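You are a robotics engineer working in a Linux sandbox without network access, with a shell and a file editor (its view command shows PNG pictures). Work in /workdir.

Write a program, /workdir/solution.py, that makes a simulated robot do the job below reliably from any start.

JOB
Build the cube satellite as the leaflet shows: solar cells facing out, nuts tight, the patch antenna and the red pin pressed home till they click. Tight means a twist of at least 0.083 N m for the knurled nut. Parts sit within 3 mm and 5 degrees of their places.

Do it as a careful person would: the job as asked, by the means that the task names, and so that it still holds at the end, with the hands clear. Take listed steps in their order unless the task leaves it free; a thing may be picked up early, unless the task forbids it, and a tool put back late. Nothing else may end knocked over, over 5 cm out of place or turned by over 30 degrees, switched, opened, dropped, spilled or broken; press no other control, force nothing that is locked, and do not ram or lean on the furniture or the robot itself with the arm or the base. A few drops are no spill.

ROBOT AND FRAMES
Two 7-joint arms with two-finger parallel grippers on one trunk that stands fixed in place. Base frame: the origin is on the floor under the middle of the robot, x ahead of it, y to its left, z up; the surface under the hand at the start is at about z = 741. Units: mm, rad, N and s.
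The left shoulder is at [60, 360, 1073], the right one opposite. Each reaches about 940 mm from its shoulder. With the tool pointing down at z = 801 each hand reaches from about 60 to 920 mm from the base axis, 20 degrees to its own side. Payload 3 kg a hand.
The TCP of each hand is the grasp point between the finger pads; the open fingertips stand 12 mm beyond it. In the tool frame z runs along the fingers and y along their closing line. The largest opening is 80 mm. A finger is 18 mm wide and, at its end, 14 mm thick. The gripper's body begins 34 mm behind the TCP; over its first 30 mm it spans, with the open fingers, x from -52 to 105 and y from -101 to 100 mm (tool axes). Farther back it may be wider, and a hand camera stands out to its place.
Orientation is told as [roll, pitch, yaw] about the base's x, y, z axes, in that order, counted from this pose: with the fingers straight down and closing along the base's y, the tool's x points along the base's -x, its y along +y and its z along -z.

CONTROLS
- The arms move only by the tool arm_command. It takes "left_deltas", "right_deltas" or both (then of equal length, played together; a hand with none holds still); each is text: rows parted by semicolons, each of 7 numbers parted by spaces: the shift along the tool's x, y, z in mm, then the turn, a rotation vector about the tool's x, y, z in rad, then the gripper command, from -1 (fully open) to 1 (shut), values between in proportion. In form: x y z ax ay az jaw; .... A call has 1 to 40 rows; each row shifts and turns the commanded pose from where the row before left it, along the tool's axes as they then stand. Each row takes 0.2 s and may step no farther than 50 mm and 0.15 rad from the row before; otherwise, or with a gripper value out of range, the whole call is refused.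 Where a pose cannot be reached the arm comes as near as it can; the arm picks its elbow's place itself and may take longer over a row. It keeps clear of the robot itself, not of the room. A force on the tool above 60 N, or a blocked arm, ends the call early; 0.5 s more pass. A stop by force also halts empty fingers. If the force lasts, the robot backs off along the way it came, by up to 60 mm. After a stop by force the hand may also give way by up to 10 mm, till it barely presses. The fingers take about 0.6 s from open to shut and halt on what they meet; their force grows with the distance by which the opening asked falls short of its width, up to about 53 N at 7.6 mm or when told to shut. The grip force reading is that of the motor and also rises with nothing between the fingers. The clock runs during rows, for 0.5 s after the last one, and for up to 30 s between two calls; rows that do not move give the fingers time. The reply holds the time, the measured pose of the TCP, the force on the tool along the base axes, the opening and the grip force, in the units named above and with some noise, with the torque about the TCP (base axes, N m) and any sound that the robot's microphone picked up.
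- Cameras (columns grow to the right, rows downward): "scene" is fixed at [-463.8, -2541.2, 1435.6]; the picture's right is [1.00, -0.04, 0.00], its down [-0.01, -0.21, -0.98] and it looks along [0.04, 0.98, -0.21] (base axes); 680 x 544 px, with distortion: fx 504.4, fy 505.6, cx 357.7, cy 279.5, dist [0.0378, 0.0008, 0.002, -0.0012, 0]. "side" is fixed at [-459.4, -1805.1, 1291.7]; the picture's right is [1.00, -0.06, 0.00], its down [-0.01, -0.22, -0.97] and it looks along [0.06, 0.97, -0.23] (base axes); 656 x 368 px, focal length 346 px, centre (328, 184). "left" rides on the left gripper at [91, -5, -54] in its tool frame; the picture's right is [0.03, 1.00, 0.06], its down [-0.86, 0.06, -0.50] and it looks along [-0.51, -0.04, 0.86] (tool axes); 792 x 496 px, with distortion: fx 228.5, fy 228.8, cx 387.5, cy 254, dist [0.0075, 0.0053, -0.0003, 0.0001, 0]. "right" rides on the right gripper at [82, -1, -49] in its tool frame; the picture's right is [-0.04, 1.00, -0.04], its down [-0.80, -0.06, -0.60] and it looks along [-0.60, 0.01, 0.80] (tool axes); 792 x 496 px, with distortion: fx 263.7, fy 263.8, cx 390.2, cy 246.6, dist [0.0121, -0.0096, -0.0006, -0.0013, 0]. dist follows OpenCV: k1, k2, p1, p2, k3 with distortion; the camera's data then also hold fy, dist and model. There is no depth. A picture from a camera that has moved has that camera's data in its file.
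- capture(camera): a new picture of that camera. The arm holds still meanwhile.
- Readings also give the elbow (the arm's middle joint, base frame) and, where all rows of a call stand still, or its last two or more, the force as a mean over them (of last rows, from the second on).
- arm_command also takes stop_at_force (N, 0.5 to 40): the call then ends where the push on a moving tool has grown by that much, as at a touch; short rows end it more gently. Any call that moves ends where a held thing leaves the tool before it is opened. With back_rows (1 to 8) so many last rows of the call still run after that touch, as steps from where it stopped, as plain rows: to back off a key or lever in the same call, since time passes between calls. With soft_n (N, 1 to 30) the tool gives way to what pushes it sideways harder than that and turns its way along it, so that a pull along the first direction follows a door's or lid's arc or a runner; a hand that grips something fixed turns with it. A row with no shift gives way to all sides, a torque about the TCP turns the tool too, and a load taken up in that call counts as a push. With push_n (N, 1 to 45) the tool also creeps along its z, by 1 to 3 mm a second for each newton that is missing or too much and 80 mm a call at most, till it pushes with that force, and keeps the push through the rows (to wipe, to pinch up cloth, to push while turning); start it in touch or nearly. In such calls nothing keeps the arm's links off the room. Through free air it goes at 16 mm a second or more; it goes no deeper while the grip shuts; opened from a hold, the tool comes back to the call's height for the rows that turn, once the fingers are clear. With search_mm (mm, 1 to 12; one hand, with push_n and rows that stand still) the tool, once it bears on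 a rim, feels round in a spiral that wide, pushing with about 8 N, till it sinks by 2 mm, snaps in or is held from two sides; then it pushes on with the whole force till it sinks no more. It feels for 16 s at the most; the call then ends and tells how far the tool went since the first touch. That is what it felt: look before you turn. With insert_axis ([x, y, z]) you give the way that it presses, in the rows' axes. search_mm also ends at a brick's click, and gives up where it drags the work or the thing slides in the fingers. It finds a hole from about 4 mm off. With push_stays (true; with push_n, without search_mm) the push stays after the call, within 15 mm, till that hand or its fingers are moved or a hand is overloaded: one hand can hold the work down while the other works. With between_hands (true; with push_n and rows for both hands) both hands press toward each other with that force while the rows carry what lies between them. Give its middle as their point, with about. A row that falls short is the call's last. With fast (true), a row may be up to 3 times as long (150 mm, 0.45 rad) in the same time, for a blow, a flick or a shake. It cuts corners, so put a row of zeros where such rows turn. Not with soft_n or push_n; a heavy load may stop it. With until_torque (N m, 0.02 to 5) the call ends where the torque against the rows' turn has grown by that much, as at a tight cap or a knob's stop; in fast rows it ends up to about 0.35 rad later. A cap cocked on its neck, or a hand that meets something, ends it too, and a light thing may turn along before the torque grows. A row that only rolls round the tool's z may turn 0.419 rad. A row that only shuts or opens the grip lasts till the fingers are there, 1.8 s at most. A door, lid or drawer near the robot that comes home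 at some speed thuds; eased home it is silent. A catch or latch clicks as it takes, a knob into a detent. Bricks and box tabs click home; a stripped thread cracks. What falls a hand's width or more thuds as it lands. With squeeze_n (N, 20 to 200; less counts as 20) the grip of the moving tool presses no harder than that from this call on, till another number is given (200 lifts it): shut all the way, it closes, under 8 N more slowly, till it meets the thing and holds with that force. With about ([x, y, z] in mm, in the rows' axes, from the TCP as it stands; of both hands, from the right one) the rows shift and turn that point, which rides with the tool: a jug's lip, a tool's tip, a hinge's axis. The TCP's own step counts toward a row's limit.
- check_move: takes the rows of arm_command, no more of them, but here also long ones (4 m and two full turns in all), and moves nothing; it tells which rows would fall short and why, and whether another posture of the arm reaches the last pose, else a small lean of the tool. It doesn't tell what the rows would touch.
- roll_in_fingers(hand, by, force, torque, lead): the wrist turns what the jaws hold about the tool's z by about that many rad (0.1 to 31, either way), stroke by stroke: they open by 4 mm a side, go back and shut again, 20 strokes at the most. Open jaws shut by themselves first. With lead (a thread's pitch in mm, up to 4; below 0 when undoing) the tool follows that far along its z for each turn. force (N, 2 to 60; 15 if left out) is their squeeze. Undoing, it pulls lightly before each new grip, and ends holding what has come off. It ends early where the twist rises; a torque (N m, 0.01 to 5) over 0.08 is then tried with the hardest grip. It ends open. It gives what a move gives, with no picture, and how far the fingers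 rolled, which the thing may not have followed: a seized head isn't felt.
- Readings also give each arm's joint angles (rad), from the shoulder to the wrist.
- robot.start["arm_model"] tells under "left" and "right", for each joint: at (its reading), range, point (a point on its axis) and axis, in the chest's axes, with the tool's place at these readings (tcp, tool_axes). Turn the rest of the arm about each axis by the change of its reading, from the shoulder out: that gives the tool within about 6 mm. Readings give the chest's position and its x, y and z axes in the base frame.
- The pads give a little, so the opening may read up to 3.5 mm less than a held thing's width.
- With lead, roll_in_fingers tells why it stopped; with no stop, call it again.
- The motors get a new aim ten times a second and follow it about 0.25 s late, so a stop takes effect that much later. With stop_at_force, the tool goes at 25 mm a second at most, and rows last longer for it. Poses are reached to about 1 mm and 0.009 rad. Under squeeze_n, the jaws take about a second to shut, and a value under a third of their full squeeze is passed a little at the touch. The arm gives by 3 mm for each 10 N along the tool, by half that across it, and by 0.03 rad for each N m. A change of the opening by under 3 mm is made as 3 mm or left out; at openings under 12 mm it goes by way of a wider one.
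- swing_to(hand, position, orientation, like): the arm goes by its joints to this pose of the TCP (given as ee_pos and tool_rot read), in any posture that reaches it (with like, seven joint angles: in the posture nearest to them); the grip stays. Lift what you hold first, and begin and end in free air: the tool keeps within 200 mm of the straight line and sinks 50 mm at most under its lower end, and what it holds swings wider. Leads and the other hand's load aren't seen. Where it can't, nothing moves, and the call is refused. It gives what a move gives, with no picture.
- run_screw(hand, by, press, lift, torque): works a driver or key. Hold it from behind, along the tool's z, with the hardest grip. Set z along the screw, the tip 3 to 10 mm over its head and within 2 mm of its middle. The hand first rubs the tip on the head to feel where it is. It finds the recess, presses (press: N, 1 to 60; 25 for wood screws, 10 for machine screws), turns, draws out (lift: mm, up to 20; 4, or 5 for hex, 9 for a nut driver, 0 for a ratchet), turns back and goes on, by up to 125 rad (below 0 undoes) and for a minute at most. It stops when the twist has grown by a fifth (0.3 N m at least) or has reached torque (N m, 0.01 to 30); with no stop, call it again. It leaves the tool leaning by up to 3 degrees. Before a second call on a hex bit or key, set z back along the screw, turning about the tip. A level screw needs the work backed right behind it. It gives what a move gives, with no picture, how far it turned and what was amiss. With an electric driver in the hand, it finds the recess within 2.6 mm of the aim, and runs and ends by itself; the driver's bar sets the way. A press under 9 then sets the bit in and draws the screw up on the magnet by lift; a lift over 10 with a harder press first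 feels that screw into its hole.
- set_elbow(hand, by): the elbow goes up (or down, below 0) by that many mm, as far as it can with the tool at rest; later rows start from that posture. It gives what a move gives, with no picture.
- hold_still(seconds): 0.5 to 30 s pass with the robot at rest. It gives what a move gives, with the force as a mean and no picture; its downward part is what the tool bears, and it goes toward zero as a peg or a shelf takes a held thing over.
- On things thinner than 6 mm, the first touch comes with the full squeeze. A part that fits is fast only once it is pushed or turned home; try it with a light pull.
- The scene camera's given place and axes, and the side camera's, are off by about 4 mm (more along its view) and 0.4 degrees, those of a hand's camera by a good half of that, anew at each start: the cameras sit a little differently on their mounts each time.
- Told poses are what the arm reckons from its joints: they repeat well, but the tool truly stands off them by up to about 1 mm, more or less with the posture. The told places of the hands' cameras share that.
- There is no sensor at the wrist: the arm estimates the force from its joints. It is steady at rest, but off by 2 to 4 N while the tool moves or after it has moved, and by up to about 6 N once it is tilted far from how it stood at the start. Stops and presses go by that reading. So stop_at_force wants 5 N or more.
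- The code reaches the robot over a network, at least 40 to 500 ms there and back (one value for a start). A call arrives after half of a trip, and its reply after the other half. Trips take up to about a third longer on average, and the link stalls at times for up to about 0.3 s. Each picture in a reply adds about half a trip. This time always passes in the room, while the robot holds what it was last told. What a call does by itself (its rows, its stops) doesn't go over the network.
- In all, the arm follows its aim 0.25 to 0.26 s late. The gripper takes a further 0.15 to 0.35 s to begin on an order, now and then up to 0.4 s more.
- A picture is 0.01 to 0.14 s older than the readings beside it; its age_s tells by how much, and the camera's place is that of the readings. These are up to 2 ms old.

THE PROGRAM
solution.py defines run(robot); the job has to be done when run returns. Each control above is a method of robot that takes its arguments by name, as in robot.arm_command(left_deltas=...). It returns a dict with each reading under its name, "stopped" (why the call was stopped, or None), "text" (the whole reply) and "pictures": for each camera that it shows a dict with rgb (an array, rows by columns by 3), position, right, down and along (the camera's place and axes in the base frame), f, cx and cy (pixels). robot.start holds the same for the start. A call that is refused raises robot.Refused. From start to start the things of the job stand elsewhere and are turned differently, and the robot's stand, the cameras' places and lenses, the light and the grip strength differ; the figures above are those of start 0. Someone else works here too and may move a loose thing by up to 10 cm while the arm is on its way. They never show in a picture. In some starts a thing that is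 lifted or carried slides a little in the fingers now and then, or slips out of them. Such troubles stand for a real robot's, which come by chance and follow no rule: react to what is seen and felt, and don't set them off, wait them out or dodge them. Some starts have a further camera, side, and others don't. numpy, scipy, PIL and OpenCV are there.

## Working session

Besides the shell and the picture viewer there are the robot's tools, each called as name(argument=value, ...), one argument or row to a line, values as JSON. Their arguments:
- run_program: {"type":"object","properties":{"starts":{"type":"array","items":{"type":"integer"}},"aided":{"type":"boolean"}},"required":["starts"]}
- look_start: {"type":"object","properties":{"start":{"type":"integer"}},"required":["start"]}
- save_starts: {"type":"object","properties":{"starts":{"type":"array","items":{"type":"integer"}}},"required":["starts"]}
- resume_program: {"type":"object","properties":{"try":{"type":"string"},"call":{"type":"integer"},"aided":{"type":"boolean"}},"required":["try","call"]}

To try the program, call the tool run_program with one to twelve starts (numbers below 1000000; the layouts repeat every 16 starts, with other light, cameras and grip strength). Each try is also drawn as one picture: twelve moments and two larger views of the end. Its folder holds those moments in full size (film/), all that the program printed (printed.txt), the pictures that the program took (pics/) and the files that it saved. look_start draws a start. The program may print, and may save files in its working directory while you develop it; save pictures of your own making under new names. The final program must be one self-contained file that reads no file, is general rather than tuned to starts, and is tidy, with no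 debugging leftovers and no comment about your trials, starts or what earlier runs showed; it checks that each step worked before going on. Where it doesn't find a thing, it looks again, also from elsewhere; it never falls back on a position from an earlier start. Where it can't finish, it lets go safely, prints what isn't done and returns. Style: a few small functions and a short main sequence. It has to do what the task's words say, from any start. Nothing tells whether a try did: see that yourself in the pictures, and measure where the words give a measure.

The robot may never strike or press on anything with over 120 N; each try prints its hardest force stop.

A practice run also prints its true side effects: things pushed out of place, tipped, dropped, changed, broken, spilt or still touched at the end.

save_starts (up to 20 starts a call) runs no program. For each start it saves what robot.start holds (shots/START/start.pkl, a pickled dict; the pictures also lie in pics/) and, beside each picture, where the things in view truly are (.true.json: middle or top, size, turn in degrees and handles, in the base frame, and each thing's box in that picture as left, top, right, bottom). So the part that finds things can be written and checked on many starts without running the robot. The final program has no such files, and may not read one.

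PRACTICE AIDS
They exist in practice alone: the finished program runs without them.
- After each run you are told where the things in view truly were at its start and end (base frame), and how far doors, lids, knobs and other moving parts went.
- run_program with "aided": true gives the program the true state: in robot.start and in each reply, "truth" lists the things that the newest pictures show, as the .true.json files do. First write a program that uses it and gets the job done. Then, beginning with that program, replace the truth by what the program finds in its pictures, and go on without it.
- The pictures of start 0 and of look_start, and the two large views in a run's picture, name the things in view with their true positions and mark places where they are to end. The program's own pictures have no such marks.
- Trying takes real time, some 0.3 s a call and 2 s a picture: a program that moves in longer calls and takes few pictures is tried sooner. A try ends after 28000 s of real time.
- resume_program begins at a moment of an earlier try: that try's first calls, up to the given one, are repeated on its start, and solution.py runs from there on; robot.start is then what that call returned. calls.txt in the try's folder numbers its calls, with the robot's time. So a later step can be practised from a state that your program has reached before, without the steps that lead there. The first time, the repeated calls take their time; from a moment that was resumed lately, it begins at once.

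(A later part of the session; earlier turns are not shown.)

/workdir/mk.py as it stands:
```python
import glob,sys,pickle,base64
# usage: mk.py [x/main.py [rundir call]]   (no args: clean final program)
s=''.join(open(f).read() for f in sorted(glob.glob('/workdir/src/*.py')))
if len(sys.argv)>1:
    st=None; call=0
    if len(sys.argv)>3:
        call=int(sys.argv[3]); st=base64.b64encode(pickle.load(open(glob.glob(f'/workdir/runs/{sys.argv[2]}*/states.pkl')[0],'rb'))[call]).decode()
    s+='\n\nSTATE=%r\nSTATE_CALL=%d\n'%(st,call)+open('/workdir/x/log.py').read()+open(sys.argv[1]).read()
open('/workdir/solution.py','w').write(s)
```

```bash
cd /workdir && ls && wc -l src/*.py x/*.py mk.py
```

```text
bundle.py
cal0.pkl
cal0b.pkl
cal0l.pkl
cals.pkl
cals2.pkl
dev.py
lib0.py
mk.py
pics
runs
shots
solution.py
src
start0
t1.py
t2.py
t3.py
t4.py
t5.py
t6.py
t7.py
t8.py
t9.py
truth_all.txt
v
vis0.py
x
   62 src/a_geom.py
   98 src/b_shape.py
  163 src/c_view.py
  156 src/d_parts.py
  103 src/e_arm.py
  103 src/f_find.py
   86 src/g_bench.py
   67 src/h_plan.py
  120 src/i_job.py
   33 x/collect.py
   61 x/log.py
    4 x/m1.py
    9 mk.py
 1065 total
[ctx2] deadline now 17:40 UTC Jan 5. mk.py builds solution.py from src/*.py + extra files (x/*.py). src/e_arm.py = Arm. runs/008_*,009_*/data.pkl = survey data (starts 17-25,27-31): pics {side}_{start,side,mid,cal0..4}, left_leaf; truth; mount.
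run_program output costs ~1.2k tokens per start. ~48 s per start for 15 pictures.
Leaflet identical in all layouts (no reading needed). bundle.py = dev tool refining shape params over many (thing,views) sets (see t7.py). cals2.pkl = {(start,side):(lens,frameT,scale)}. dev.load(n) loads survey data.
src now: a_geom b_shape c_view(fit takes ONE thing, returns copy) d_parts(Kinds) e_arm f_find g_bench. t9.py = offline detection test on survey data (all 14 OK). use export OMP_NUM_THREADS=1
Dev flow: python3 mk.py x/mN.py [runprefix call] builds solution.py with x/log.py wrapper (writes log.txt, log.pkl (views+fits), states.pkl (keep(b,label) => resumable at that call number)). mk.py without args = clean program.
```

```bash
cd /workdir && cat src/a_geom.py src/b_shape.py src/c_view.py
```

```text
"""Builds the cube satellite with two arms, guided by the hand cameras."""
from dataclasses import dataclass, replace
from functools import cached_property
from itertools import product

import cv2
import numpy as np
from scipy import ndimage
from scipy.spatial.transform import Rotation

X, Y, Z = np.eye(3)


class Trouble(Exception):
    """A step that did not work out."""


# ---------------------------------------------------------------- poses (4 x 4, mm)

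def pose(position=(0, 0, 0), turn=(0, 0, 0)):
    T = np.eye(4)
    T[:3, :3], T[:3, 3] = Rotation.from_rotvec(turn).as_matrix(), position
    return T


def shift(x=0.0, y=0.0, z=0.0):
    return pose((x, y, z))


def spin(angle, axis=Z):
    return pose(turn=angle * np.asarray(axis, float))


def inv(T):
    return np.linalg.inv(T)


def apply(T, points):
    return np.asarray(points, float) @ T[:3, :3].T + T[:3, 3]


def turn_of(T):
    return Rotation.from_matrix(T[:3, :3]).as_rotvec()


def yaw_of(T):
    return np.arctan2(T[1, 0], T[0, 0])


def norm(v):
    return np.linalg.norm(v, axis=-1)


def unit(v):
    return v / np.maximum(norm(v), 1e-9)[..., None]


def wrap(angle, period=2 * np.pi):
    return (angle + period / 2) % period - period / 2


DOWN = spin(np.pi, Y)


# ---------------------------------------------------------------- shapes as edges and solid boxes

class Shape:
    """Edge samples (point, tangent, side seen from, outline radius) and boxes that hide things."""

    def __init__(self, pitch=2.5):
        self.pitch, self.edges, self.boxes = pitch, np.zeros((0, 10)), np.zeros((0, 2, 3))

    def add(self, points, tangent, side, radius=0.0):
        columns = [np.broadcast_to(c, points.shape) for c in (points, tangent, side)]
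        self.edges = np.vstack([self.edges, np.hstack(columns + [np.full((len(points), 1), radius)])])
        return self

    def line(self, a, b, side=0.0, radius=0.0):
        a, b = np.array(a, float), np.array(b, float)
        n = max(1, round(norm(b - a) / self.pitch))
        return self.add(a + np.outer((np.arange(n) + 0.5) / n, b - a), unit(b - a), side, radius)

    def ring(self, x, y, z, r, side=0):
        """A level circle: all of it, or only its near (side 1) or far (side -1) half as seen."""
        angle = np.linspace(0, 2 * np.pi, max(12, 2 * round(np.pi * r / self.pitch)), endpoint=False)
        out = np.outer(np.cos(angle), X) + np.outer(np.sin(angle), Y)
        return self.add([x, y, z] + r * out, np.cross(Z, out), side * out)

    def rect(self, xs, ys, z, side=0):
        for sign, x, y in zip((-1, 1), sorted(xs), sorted(ys)):
            self.line((x, ys[0], z), (x, ys[1], z), side * sign * X)
            self.line((xs[0], y, z), (xs[1], y, z), side * sign * Y)
        return self

    def solid(self, xs, ys, zs):
        self.boxes = np.concatenate([self.boxes, [np.sort([xs, ys, zs]).T]])
        return self

    def box(self, xs, ys, zs, plain=False):
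        """A plain box has no visible edge between its top and its sides."""
        for x in xs:
            for y in ys:
                self.line((x, y, zs[0]), (x, y, zs[1]))
        return self.rect(xs, ys, zs[1], -plain).rect(xs, ys, zs[0], 1).solid(xs, ys, zs)

    def barrel(self, x, y, r, zs):
        for side in (-r, r):
            self.line((x, y, zs[0]), (x, y, zs[1]), radius=side)
        return self.solid((x - 0.7 * r, x + 0.7 * r), (y - 0.7 * r, y + 0.7 * r), zs)

    def drum(self, x, y, r, zs, plain=False):
        return self.ring(x, y, zs[1], r, -plain).ring(x, y, zs[0], r, 1).barrel(x, y, r, zs)

    def join(self, other, T=np.eye(4), edges=True):
        """Takes in another shape, which T turns by right angles at most."""
        if edges:
            e = other.edges
            turned = (e[:, 3:9].reshape(-1, 2, 3) @ T[:3, :3].T).reshape(-1, 6)
            self.edges = np.vstack([self.edges, np.hstack([apply(T, e[:, :3]), turned, e[:, 9:]])])
        self.boxes = np.concatenate([self.boxes, np.sort(apply(T, other.boxes), axis=1)])
        return self

    @property
    def corners(self):
        return self.boxes[:, np.indices((2, 2, 2)).reshape(3, -1).T, [0, 1, 2]].reshape(-1, 3)

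    @cached_property
    def radius(self):
        return norm(self.corners[:, :2]).max()

    def hides(self, points, eye):
        """Which points lie behind a box, as seen from the eye (all in the shape's own axes)."""
        with np.errstate(divide="ignore", invalid="ignore"):
            t = (self.boxes[None] + [[0.15], [-0.15]] - points[:, None, None]) / (eye - points)[:, None, None]
        enter, leave = t.min(2).max(2), t.max(2).min(2)
        return ((enter < leave) & (leave > 0) & (enter < 1)).any(1)


def hand_shape(opening):
    """The hand in tool axes, a little oversize."""
    hand = Shape().solid((-34, 31), (-104, 104), (-125, -35))
    for side in (-1, 1):
        inner = side * (opening / 2 - 1.5)
        hand.solid((-11, 11), (inner, inner + side * 19), (-12, 13))
        hand.solid((-13, 13), (inner + side * 2, inner + side * 31), (-40, -8))
    return hand


def lattice(xs, ys, zs):
    return np.stack(np.meshgrid(xs, ys, zs), -1).reshape(-1, 3).astype(float)


def hand_skin(opening):
    """Points on the fingers and on the underside of the hand and its camera, in tool axes."""
    finger = lattice(np.linspace(-9, 9, 6), np.linspace(0, 1, 7), np.linspace(-32, 12, 12))
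    finger[:, 1] = opening / 2 + finger[:, 1] * (14 + 0.45 * np.maximum(-4 - finger[:, 2], 0))
    across = np.linspace(-101, 101, 52)
    return np.vstack([finger, finger * [1, -1, 1], lattice(range(-32, 33, 4), across, [-34]),
                      lattice([-32, 32], across, range(-74, -34, 8)), lattice([-52], range(-32, 33, 4), [-50, -66]),
                      lattice(range(36, 113, 4), range(-32, 33, 4), [-34])])


# ---------------------------------------------------------------- pictures and edge fitting

@dataclass(eq=False)
class Thing:
    shape: Shape
    T: np.ndarray
    scale: float = 1.0
    kind: object = None
    support: float = 0.0

    def at(self, points):
        return apply(self.T, self.scale * np.asarray(points, float))

    def local(self, points):
        return apply(inv(self.T), points) / self.scale


def grain_of(image):
    """Edge strength (up to 1) times the cosine and sine of twice the direction across the edge."""
    gx, gy = (cv2.Sobel(image, -1, *d) / 8 / (0.5 + image.mean(2, keepdims=True) / 200) for d in ((1, 0), (0, 1)))
    grain = np.dstack([(gx * gx - gy * gy).sum(2), 2 * (gx * gy).sum(2)])
    size = np.maximum(norm(grain), 1e-6)[..., None]
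    return cv2.GaussianBlur(grain / size * size ** 0.5 / (size ** 0.5 + 12), (0, 0), 0.7)


class View:
    """One picture of a hand camera. `lens` holds the correction of the camera's told place."""

    def __init__(self, picture, lens, others=()):
        self.rgb, self.lens, self.others = picture["rgb"], lens, list(others)
        self.image = cv2.GaussianBlur(self.rgb.astype(np.float32), (0, 0), 0.7)
        self.told = shift(*picture["position"])
        axes = np.array([picture["right"], picture["down"], picture["along"]]).T
        self.told[:3, :3] = Rotation.from_matrix(axes).as_matrix()
        self.focal = np.array([picture["f"], picture.get("fy", picture["f"])])
        self.centre = np.array([picture["cx"], picture["cy"]])
        self.dist = np.array(picture.get("dist", np.zeros(5)), float)

    @property
    def T(self):
        return self.told @ self.lens

    def pixels(self, points, T=None):
        c = apply(inv(self.T if T is None else T), points)
        x, y = (np.clip(c[..., i] / np.maximum(c[..., 2], 1e-3), -2.6, 2.6) for i in (0, 1))
        k1, k2, p1, p2, k3 = self.dist
        r2 = x * x + y * y
        gain = 1 + r2 * (k1 + r2 * (k2 + r2 * k3))
        uv = np.stack([x * gain + 2 * p1 * x * y + p2 * (r2 + 2 * x * x),
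                       y * gain + p1 * (r2 + 2 * y * y) + 2 * p2 * x * y], -1) * self.focal + self.centre
        folded = (1 + r2 * (3 * k1 + r2 * (5 * k2 + 7 * r2 * k3)) < 0.3) | (r2 > 6.7)
        return np.where(folded[..., None], -1e3, uv)

    def rays(self, uv):
        flat = cv2.undistortPoints(np.reshape((uv - self.centre) / self.focal, (-1, 1, 2)), np.eye(3), self.dist)
        return unit(np.c_[flat[:, 0], np.ones(len(flat))] @ self.T[:3, :3].T)

    def sees(self, points, others=()):
        uv = self.pixels(points)
        seen = ((uv > 4) & (uv < np.array(self.rgb.shape[1::-1]) - 5)).all(-1)
        for thing in [*self.others, *others]:
            seen[seen] = ~thing.shape.hides(thing.local(points[seen]), thing.local(self.T[:3, 3]))
        return seen

    def sample(self, uv, image=None):
        uv = uv.astype(np.float32)
        return cv2.remap(self.image if image is None else image, uv[..., 0], uv[..., 1], cv2.INTER_LINEAR,
                         borderMode=cv2.BORDER_REPLICATE)

    def outline(self, thing, others=()):
        """The thing's visible edge points (own axes), with their pixels and normals in the picture."""
        e = thing.shape.edges
        sight = thing.local(self.T[:3, 3]) - e[:, :3]
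        points = e[:, :3] + e[:, 9:] * unit(np.cross(e[:, 3:6], sight))
        keep = (e[:, 6:9] * sight).sum(1) >= 0
        keep[keep] = self.sees(thing.at(points[keep]), [thing, *others])
        points = points[keep]
        uv = self.pixels(thing.at(points))
        along = self.pixels(thing.at(points + e[keep, 3:6])) - uv
        keep = norm(along) > 0.15
        return points[keep], uv[keep], unit(along[keep])[:, ::-1] * [1, -1]

    @cached_property
    def grain(self):
        return grain_of(self.image)

    @cached_property
    def clear(self):
        """1 where the hand and its load are not in the way."""
        uv = np.dstack(np.meshgrid(*(np.arange(1.5, size, 4) for size in self.rgb.shape[1::-1])))
        seen = self.sees(self.T[:3, 3] + 300 * self.rays(uv)).reshape(uv.shape[:2])
        return cv2.resize(ndimage.binary_erosion(seen).astype(np.float32), self.rgb.shape[1::-1])

    def match(self, uv, normal):
        """How well edges with these normals lie at these pixels: a mean over the last axis but one."""
        twice = np.stack([normal[..., 0] ** 2 - normal[..., 1] ** 2, 2 * normal[..., 0] * normal[..., 1]], -1)
        return (self.sample(uv, self.grain) * twice).sum(-1).mean(-1)

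    def edges_moved(self, uv, normal, reach):
        """Offset (px) and weight along each normal, for the best shift of the whole outline."""
        moves = np.mgrid[-reach:reach + 1, -reach:reach + 1].reshape(2, -1).T
        some = slice(None, None, 1 + len(uv) // 300)
        score = self.match(uv[some] + moves[:, None], normal[some]) / (1 + (norm(moves) / reach / 3) ** 2)
        return normal @ moves[score.argmax()], np.full(len(uv), 4 * max(score.max(), 0) ** 2)

    def edges_near(self, uv, normal, reach):
        """Offset (px) and weight of the clearest colour step along each normal."""
        steps = np.arange(-reach - 1.0, reach + 1.01, 0.5)
        line = uv[:, None] + steps[:, None] * normal[:, None]
        aside = normal[:, None, ::-1] * [1, -1]
        colour = sum(self.sample(line + k * aside) for k in (-1, 0, 1)) / 3
        slope = norm(colour[:, 2:] - colour[:, :-2]) / (0.5 + colour.mean((1, 2))[:, None] / 200)
        before, here, after = slope[:, :-2], slope[:, 1:-1], slope[:, 2:]
        peak = (here >= before) & (here > after)
        offset = steps[2:-2] + 0.25 * (after - before) / np.maximum(2 * here - before - after, 1e-6)
        worth = peak * here ** 2 / (here ** 2 + 10 ** 2)
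        best = np.arange(len(uv)), (worth * np.sqrt(here) / (1 + (1.5 * offset / reach) ** 2)).argmax(1)
        return np.where(peak[best], offset[best], 0), worth[best]


FLAT = (5, 5, 0.3, 1e-4, 1e-4, 0.3, 1e-5)
NEAR, FAR = (3, 3, 2, 2, 1.5, 1.5), (12, 5, 3, 3, 2, 2, 1.5, 1.5)


def fit(thing, views, spread=FLAT, reaches=FAR, others=(), axes=np.eye(3), lens_spread=(1e-6, 1e-6)):
    """A copy of the thing, moved till its edges lie on those in the pictures, with the share that does as support.

    spread: how far it may stray from its given pose (shift and turn in these axes, scale).
    reaches: how far edges are looked for in each round (px). lens_spread: the same as spread, for the camera's place.
    """
    lens = views[0].lens
    given, given_lens = thing, lens.copy()
    sigma = np.r_[spread, np.repeat(lens_spread, 3)]
    state = np.zeros(13)
    for reach in reaches:
        H, g, agree = np.diag(sigma ** -2.0), -state / sigma ** 2, [np.zeros(5)]
        for view in views:
            points, uv, normal = view.outline(thing, others)
            if len(points) < 3:
                continue
            offset, worth = (view.edges_moved if reach > 4 else view.edges_near)(uv, normal, reach)
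            J = edge_jacobian(view, thing, thing.at(points), normal)
            J[:, :6] = J[:, :6] @ np.kron(np.eye(2), axes)
            weight = worth / (1 + (reach <= 4) * (offset / (0.3 * reach)) ** 2) ** 2 / (0.4 + len(points) / 100)
            H += J.T @ (J * weight[:, None])
            g += J.T @ (weight * offset)
            agree.append(worth * (abs(offset) < 0.8))
        state += np.linalg.solve(H, g)
        T = pose(given.T[:3, 3] + axes @ state[:3], axes @ state[3:6]) @ shift(*-given.T[:3, 3]) @ given.T
        thing = replace(given, T=T, scale=given.scale * (1 + state[6]), support=np.concatenate(agree).mean())
        lens[:] = given_lens @ pose(state[7:10], state[10:])
    return thing


def edge_jacobian(view, thing, points, normal):
    """How far edge points move along their normals per change of the thing's pose and scale, and of the lens."""
    uv = view.pixels(points)
    grad = np.stack([((view.pixels(points + 0.05 * axis) - uv) * normal).sum(1) / 0.05 for axis in (X, Y, Z)], 1)
    arm, R = points - thing.T[:3, 3], view.T[:3, :3]
    return np.c_[grad, np.cross(arm, grad), (arm * grad).sum(1),
                 -grad @ R, -np.cross(points - view.T[:3, 3], grad) @ R]
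```

```bash
cd /workdir && cat src/d_parts.py src/e_arm.py src/f_find.py
```

```text
# ---------------------------------------------------------------- the kit at its nominal size, each part as it lies

RODS = np.array([(-33, 30), (33, 34), (-33, -30), (33, -26)], float)
ROD_TIP, RAIL_TOP = 128.0, 120.7
QUARTERS = [spin(k * np.pi / 2) for k in range(4)]


def frame_shape():
    frame = Shape(3).box((-64.4, 64.4), (-64.4, 64.4), (0, 6.8)).rect((-50, 50), (-50, 50), 16.1)
    frame.solid((-50, 50), (-50, 50), (6.8, 16.1)).join(Shape(1.5).box((-23.7, 23.7), (37.3, 42.2), (16.1, 20.3), True))
    rail = Shape(1).solid((42, 50), (42, 50), (16.1, RAIL_TOP - 8))
    for span in (41.4, 44.6), (44.6, 49.8):
        rail.rect(span, span, RAIL_TOP).solid(span, span, (16.1, RAIL_TOP))
    for quarter, (x, y) in zip(QUARTERS, RODS):
        frame.join(rail, quarter).join(Shape(1.5).drum(x, y, 4.25, (16.1, 20.3), True))
        frame.barrel(x, y, 1.8, (20.3, ROD_TIP - 3)).solid((x - 1, x + 1), (y - 1, y + 1), (ROD_TIP - 3, ROD_TIP))
    return frame


def plate_shape(half, notch, top):
    side = Shape(2).line((half, -notch, top), (half, notch, top)).solid((0, half), (-notch, notch), (top - 1.8, top))
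    for y in (-notch, notch):
        side.line((notch, y, top), (half, y, top))
    plate = Shape(1.2)
    for quarter in QUARTERS:
        plate.join(side, quarter)
    return plate


def board_shape(header):
    board = plate_shape(44, 40, 1.8).join(Shape(2).box((-24, 24), (37.4, 42.6), (1.8, header)))
    for x, y in RODS:
        board.ring(x, y, 2, 4.9).ring(x, y, 2, 2.2)
    return board


def battery_shape():
    cells = Shape(2).barrel(-9.3, 11.3, 9.3, (-30, 30)).barrel(9.3, 11.3, 9.3, (-30, 30))
    return board_shape(29.4).join(cells, spin(np.pi / 2, X)).solid((-18, 18), (-30, 30), (1.8, 11))


def chip_shape(header, half, top, plain):
    return board_shape(header).join(Shape(2).box((-half, half), (-half, half), (1.8, top), plain))


def deck_shape():
    deck = plate_shape(50, 41, 29.7).join(Shape(2).drum(0, 0, 20.4, (29.7, 42.5))).box((-3, 3), (-3, 3), (42.5, 49))
    deck.drum(0, -36, 5.4, (29.7, 35.4)).ring(0, -36, 35.4, 3.3)
    for x, y in RODS:
        deck.ring(x, y, 29.7, 2.15).join(Shape(2).barrel(x, y, 5, (0, 27.7)))
    return deck


def spacer_shape():
    spacer = Shape(1.5).solid((-3, 3), (-26, 26), (0, 23))
    for side in (-1, 1):
        spacer.ring(0, 30 * side, 27.8, 5).ring(0, 30 * side, 27.3, 2.4).line((3 * side, -24, 23), (3 * side, 24, 23))
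        spacer.solid((-4, 4), (26 * side, 34 * side), (0, 27))
    return spacer


def panel_shape():
    flat = Shape(2).rect((-44, 44), (0, 94), 0).solid((-44, 44), (0, 94), (-0.8, 0.8))
    for side in (-1, 1):
        flat.line((36 * side, 15, 1), (36 * side, 79, 1), Z).line((-28, 47 + 40 * side, 1), (28, 47 + 40 * side, 1), Z)
    return Shape().join(flat, spin(np.pi / 2, X))


def rack_shape():
    rack = Shape(3).box((-50, 50), (-90, 90), (0, 4), True).solid((-30, 30), (-62, 85), (4, 24))
    return rack.line((-30, -62, 24), (30, -62, 24)).join(Shape(1.5).drum(0, -75, 8.8, (4, 24)).ring(0, -75, 24, 2.8))


def nut_shape():
    return Shape(1).ring(0, 0, 17, 7.5).ring(0, 0, 17, 2.1).solid((-5.5, 5.5), (-5.5, 5.5), (0, 17))


def patch_shape():
    return Shape(1.5).box((-12.5, 12.5), (-12.5, 12.5), (0, 11.8)).rect((-9, 9), (-9, 9), 12)


def pin_shape():
    upright = Shape(1).barrel(0, 0, 2.5, (5, 20)).barrel(0, 0, 7, (-20.5, 2.5))
    return Shape().join(upright.ring(0, 0, -21.6, 6.5).ring(0, 0, 3.6, 6.5), shift(z=7) @ spin(np.pi / 2, Y))


def above(value, limit):
    """A soft value > limit."""
    return np.clip(0.5 + (value / (limit + 1e-3) - 1) / 0.2, 0, 1)


def gold(r, g, b):
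    return above(r, 1.35 * b) * above(g, 1.2 * b) * above(g, 0.55 * r)


def red(r, g, b):
    return above(r, 1.7 * g) * above(r, 1.4 * b)


def green(r, g, b):
    return above(g, 1.2 * r) * above(g, 0.98 * b)


def blue(r, g, b):
    return above(b, 1.3 * r) * above(b, 1.1 * g)


def grey(r, g, b):
    return above(np.minimum(np.minimum(r, g), b) + 5, 0.75 * np.maximum(np.maximum(r, g), b))


def white(r, g, b):
    return grey(r, g, b) * above(g, 85)


def spots(xs, ys):
    return np.array([(x, y) for x in xs for y in ys], float)


@dataclass(eq=False)
class Kind:
    """level: height of the outline to look for. turns: how often in a turn that outline repeats, and the part itself.

    spots: places at that level which have the colour. grips: (x, y, height of the fingertips, yaw, width).
    """
    name: str
    count: int
    shape: Shape
    level: float
    turns: tuple
    colour: callable
    spots: np.ndarray
    grips: list


ACROSS = np.pi / 2
ROUND = np.arange(12) * np.pi / 12
CORNERS = np.vstack([spots((-39, -26, 26, 39), (-18, 18)), spots((-18, 18), (-39, -26, 26, 39))])
FRAME = Kind("frame", 1, frame_shape(), 11, (4, 1), grey, 1.46 * CORNERS, [(-29, 0, 108, 0, 64), (29, 4, 108, 0, 64)])
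RACK = Kind("rack", 1, rack_shape(), 3, (1, 1), white, spots((-44, -22, 22, 44), (-84, -72)),
            [(0, -75, 9, yaw, 17.6) for yaw in ROUND])
BATTERY = Kind("battery board", 1, battery_shape(), 2, (4, 1), green, CORNERS,
               [(0, 0, 4.5, ACROSS, 38), (0, 40, 22.5, 0, 5.2)])
COMPUTER = Kind("computer board", 1, chip_shape(29.4, 17, 17, True), 2, (4, 1), blue, CORNERS,
                [(0, 0, 5, ACROSS, 34), (0, 40, 19.5, 0, 5.2)])
RADIO = Kind("radio board", 1, chip_shape(12, 18.6, 15.6, False), 2, (4, 1), red, CORNERS,
             [(0, 0, 5, ACROSS, 37.2)])
DECK = Kind("antenna deck", 1, deck_shape(), 30, (4, 1), gold, CORNERS, [(0, 0, 32.5, yaw, 40.8) for yaw in ROUND[3:10]])
SPACER = Kind("spacer bar", 4, spacer_shape(), 25, (2, 2), grey, spots([0], range(-20, 21, 5)), [(0, 0, 10, ACROSS, 6)])
PANEL = Kind("solar panel", 4, panel_shape(), 94, (2, 1), green, spots(range(-40, 41, 8), [0]), [(0, 0, 81, 0, 2)])
NUT = Kind("knurled nut", 4, nut_shape(), 17, (36, 36), gold, spots((-3, 3), (-3, 3)), [(0, 0, 10.5, yaw, 16) for yaw in ROUND])
PATCH = Kind("patch antenna", 1, patch_shape(), 12, (4, 4), white, spots((-9, 0, 9), (-9, 0, 9)),
             [(0, 0, 3, yaw, 25) for yaw in (0, ACROSS)])
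PIN = Kind("red pin", 1, pin_shape(), 7, (1, 1), red, spots((-18, -12, -6, 0), (-3, 3)), [(-12, 0, 1.5, 0, 14)])


# ---------------------------------------------------------------- the arms

class Arm:
    """One arm. T is the measured pose of its tool, aim the commanded one."""

    def __init__(self, robot, side):
        self.robot, self.side = robot, side
        self.sign = 1 if side == "left" else -1
        self.shoulder = np.array(robot.start["chest position"]) + [60, 360 * self.sign, 0]
        self.lens, self.opening = np.eye(4), 80.0
        self.read(robot.start)
        self.aim = self.T
        self.mount = inv(self.T) @ View(robot.start["pictures"][side], self.lens).told

    def read(self, reply):
        rotation = Rotation.from_euler("xyz", reply[f"{self.side}_tool_rot"]).as_rotvec()
        self.T = pose(reply[f"{self.side}_ee_pos"], rotation) @ DOWN
        self.force = np.array(reply[f"{self.side}_wrist_force"])
        self.width = reply[f"{self.side}_gripper_width"]
        self.reply = reply

    def wrist(self, T):
        """For a pose of the tool: how far the wrist is from the shoulder, and the last joint's angle."""
        x, y, z = apply(inv(T), self.shoulder) + 207 * Z
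        return np.hypot(np.hypot(x, y) - 88, z), wrap(self.sign * np.arctan2(y, x) + 0.785) - 0.785

    def strain(self, T):
        """Grows towards the limits of the arm's reach, and is infinite beyond them."""
        stretch, roll = self.wrist(T)
        if stretch > 710 or abs(roll + 0.785) > 2.7:
            return np.inf
        return max(stretch - 680, 0) / 30 + max(abs(roll + 0.785) - 2.3, 0) / 0.4

    def within_reach(self, T):
        """The pose, drawn towards the shoulder as far as need be."""
        while self.wrist(T)[0] > 710:
            T = shift(*5 * unit(self.shoulder - T[:3, 3])[:2]) @ T
        return T

    def steps(self, start, goal, stride):
        """Rows for a straight way, on which the last joint does not pass its stop."""
        across = np.cross(start[:3, 2], goal[:3, 2])
        swing = unit(across) * np.arctan2(norm(across), start[:3, 2] @ goal[:3, 2])
        roll = yaw_of(inv(pose(turn=swing) @ start) @ goal)
        expected = self.sign * (self.wrist(start)[1] - self.wrist(goal)[1])
        roll = expected + wrap(roll - expected)
        way = goal[:3, 3] - start[:3, 3]
        n = int(max(norm(way) / stride, np.hypot(norm(swing), roll) / 0.145)) + 1
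        poses = [pose(start[:3, 3] + t * way, t * swing) @ shift(*-start[:3, 3]) @ start @ spin(t * roll)
                 for t in np.linspace(0, 1, n + 1)]
        return [inv(a) @ b for a, b in zip(poses, poses[1:])]

    def send(self, steps, **options):
        """Plays the steps; tells whether they ran to their end."""
        for first in range(0, len(steps), 40):
            rows = [[*step[:3, 3], *turn_of(step), 1 - self.opening / 40] for step in steps[first:first + 40]]
            text = "; ".join(" ".join(f"{value:.5f}" for value in row) for row in rows)
            self.read(self.robot.arm_command(**{f"{self.side}_deltas": text}, **options))
            for step in steps[first:first + 40]:
                self.aim = self.aim @ step
            miss = inv(self.aim) @ self.T
            if self.reply["stopped"] or norm(miss[:3, 3]) > 8 or norm(turn_of(miss)) > 0.08:
                self.aim = self.T
                return False
        return True

    def move(self, *goals, stride=45, **options):
        """Goes through the poses, with a rest at each."""
        steps = []
        for start, goal in zip((self.aim, *goals), goals):
            steps += self.steps(start, goal, stride) + [np.eye(4)]
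        return self.send(steps, **options)

    def settle(self, goal, point, tolerance):
        """Comes to the pose again and again, till the tool's point stands that near its place across."""
        for _ in range(10):
            self.move(goal, stride=15)
            if norm((apply(self.T, point) - apply(goal, point))[:2]) < tolerance:
                return
            self.move(shift(z=2) @ goal @ pose((1.5, 1.5, 0), (0.012, 0.012, 0.05)))
            tolerance *= 1.1
        self.move(goal)

    def grip(self, opening, **options):
        self.opening = min(opening, 80.0)
        self.send([np.eye(4)] * 2, **options)
        return self.width

    def look(self):
        return self.view_of(self.robot.capture(camera=self.side))

    def view_of(self, reply):
        view = View(reply["pictures"][self.side], self.lens)
        view.tool = view.told @ inv(self.mount)
        view.others.append(Thing(hand_shape(self.width), view.tool))
        return view

    def facing(self, point, distance, yaw=0.0, lean=0.0):
        """The pose in which the camera looks straight at the point, the fingers leaning back by lean."""
        T = spin(yaw) @ spin(lean, Y) @ DOWN
        return shift(*(point - apply(T @ self.mount, distance * Z))) @ T


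# ---------------------------------------------------------------- finding things in views from above

CELL = 2.0
GRID = np.stack(np.meshgrid(np.arange(420, 1060, CELL), np.arange(-680, 680, CELL), [0.0], indexing="ij"), -1)[:, :, 0]


def cells(points):
    """The grid's indices under the points."""
    index = np.rint((points[..., :2] - GRID[0, 0, :2]) / CELL).astype(int)
    return tuple(np.moveaxis(np.clip(index, 0, np.array(GRID.shape[:2]) - 1), -1, 0))


def from_above(view, z):
    """The picture laid on the grid at that height, and how well it shows each cell."""
    uv = view.pixels(GRID + z * Z)
    sight = view.T[:3, 3] - GRID - z * Z
    weight = view.sample(uv, view.clear) * np.maximum(sight[..., 2], 0) ** 3 / norm(sight) ** 5
    return view.sample(uv), (1e5 * weight).astype(np.float32)


def stencil(kind, yaw, scale):
    """The kind's edges and coloured spots from above, to be laid over a grain and a colour map."""
    edges = kind.shape.edges
    edges = edges[(abs(edges[:, 2] - kind.level) < 7.5) & (abs(edges[:, 5]) < 0.7)]
    points = edges[:, :3] + edges[:, 9:] * np.cross(edges[:, 3:6], Z)
    half = int(scale * norm(points[:, :2]).max() / CELL) + 3
    image = np.zeros((2 * half + 1, 2 * half + 1, 3), np.float32)
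    copies = kind.turns[0] // kind.turns[1]
    for k in range(copies):
        R = spin(yaw + 2 * np.pi * k / kind.turns[0])[:2, :2]
        twice = 2 * np.arctan2(*(edges[:, 3:5] @ R.T).T) + np.pi
        for places, values in ((points[:, :2], np.c_[np.cos(twice), np.sin(twice), 0 * twice]), (kind.spots, Z)):
            index = np.rint(scale * places @ R.T / CELL).astype(int) + half
            np.add.at(image, tuple(index.T), values / len(places) / copies)
    return cv2.GaussianBlur(image, (0, 0), 0.5)


def likely_poses(kind, views, floor, scale, number, allowed=True):
    """The poses on the floor, with their scores, in which the kind's outline and colour match best."""
    total, weights = 0, 1e-3
    for view in views:
        image, weight = from_above(view, floor + scale * kind.level)
        total = total + weight[..., None] * np.dstack([grain_of(image), kind.colour(*cv2.split(image))])
        weights = weights + weight[..., None]
    maps = cv2.split((total / weights).astype(np.float32))
    period = 2 * np.pi / kind.turns[0]
    yaws = np.linspace(0, period, int(period * norm(kind.shape.edges[:, :2]).mean() / 3) + 1, endpoint=False)
    scores = []
    for yaw in yaws:
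        a, b, colour = (cv2.filter2D(m, -1, s) for m, s in zip(maps, cv2.split(stencil(kind, yaw, scale))))
        scores.append((a + b) * np.minimum(colour, 0.7) * allowed)
    score, best = np.max(scores, 0), np.argmax(scores, 0)
    peaks = np.argwhere((score == ndimage.maximum_filter(score, 5)) & (score > 0.4 * score.max()) & (score > 0.005))
    found = [(score[i, j], pose(GRID[i, j] + floor * Z, yaws[best[i, j]] * Z)) for i, j in peaks]
    return sorted(found, key=lambda one: -one[0])[:number]


def best_views(views, point, number=3):
    def merit(view):
        sight = view.T[:3, 3] - point
        return view.sees(point + 25 * np.array([X, Y, -X, -Y, 0 * Z])).mean() * sight[2] ** 3 / norm(sight) ** 5
    return sorted(views, key=merit)[-number:]


def colour_share(thing, views, others=()):
    """How many of the thing's spots show its colour, in the view that shows most."""
    kind = thing.kind
    points = thing.at(np.c_[kind.spots, np.full(len(kind.spots), kind.level)])
    shares = [kind.colour(*view.sample(view.pixels(points)[None])[0].T)[view.sees(points, others)] for view in views]
    return max(share.sum() / max(len(share), 1) for share in shares)


def footprint(things, margin):
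    mask = np.zeros(GRID.shape[:2], np.uint8)
    for thing in things:
        corners = cells(thing.at(thing.shape.corners))
        cv2.fillConvexPoly(mask, cv2.convexHull(np.int32(corners).T[:, ::-1].copy()), 1)
    return distance_to(mask) <= margin


def distance_to(mask):
    return CELL * cv2.distanceTransform((mask == 0).astype(np.uint8), cv2.DIST_L2, 5)


def bare_mat(views, table):
    """The cells in which the table's blue mat is seen, and the cells of the whole mat."""
    seen, weights = 0, 1e-3
    for view in views:
        image, weight = from_above(view, table)
        light = image.sum(2) + 1
        hue = image / light[..., None]
        bluish = (weight > 0.1 * weight.max()) & (hue[..., 2] > 1.15 * hue[..., 0])
        if bluish.sum() > 2000:
            mat = np.median(hue[bluish], 0)
            alike = (norm(hue - mat) < 0.5 * norm(mat - 1 / 3)) & (light > 0.55 * np.median(light[bluish]))
            seen, weights = seen + weight * alike, weights + weight
    bare = ndimage.binary_opening(seen / weights > 0.2, iterations=2)
    labels, _ = ndimage.label(bare)
    bare &= np.bincount(labels.ravel())[labels] > 3000
    outline = cv2.convexHull(np.int32(np.argwhere(bare)[:, ::-1]))
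    return bare, cv2.fillConvexPoly(np.zeros(bare.shape, np.uint8), outline, 1) > 0
```

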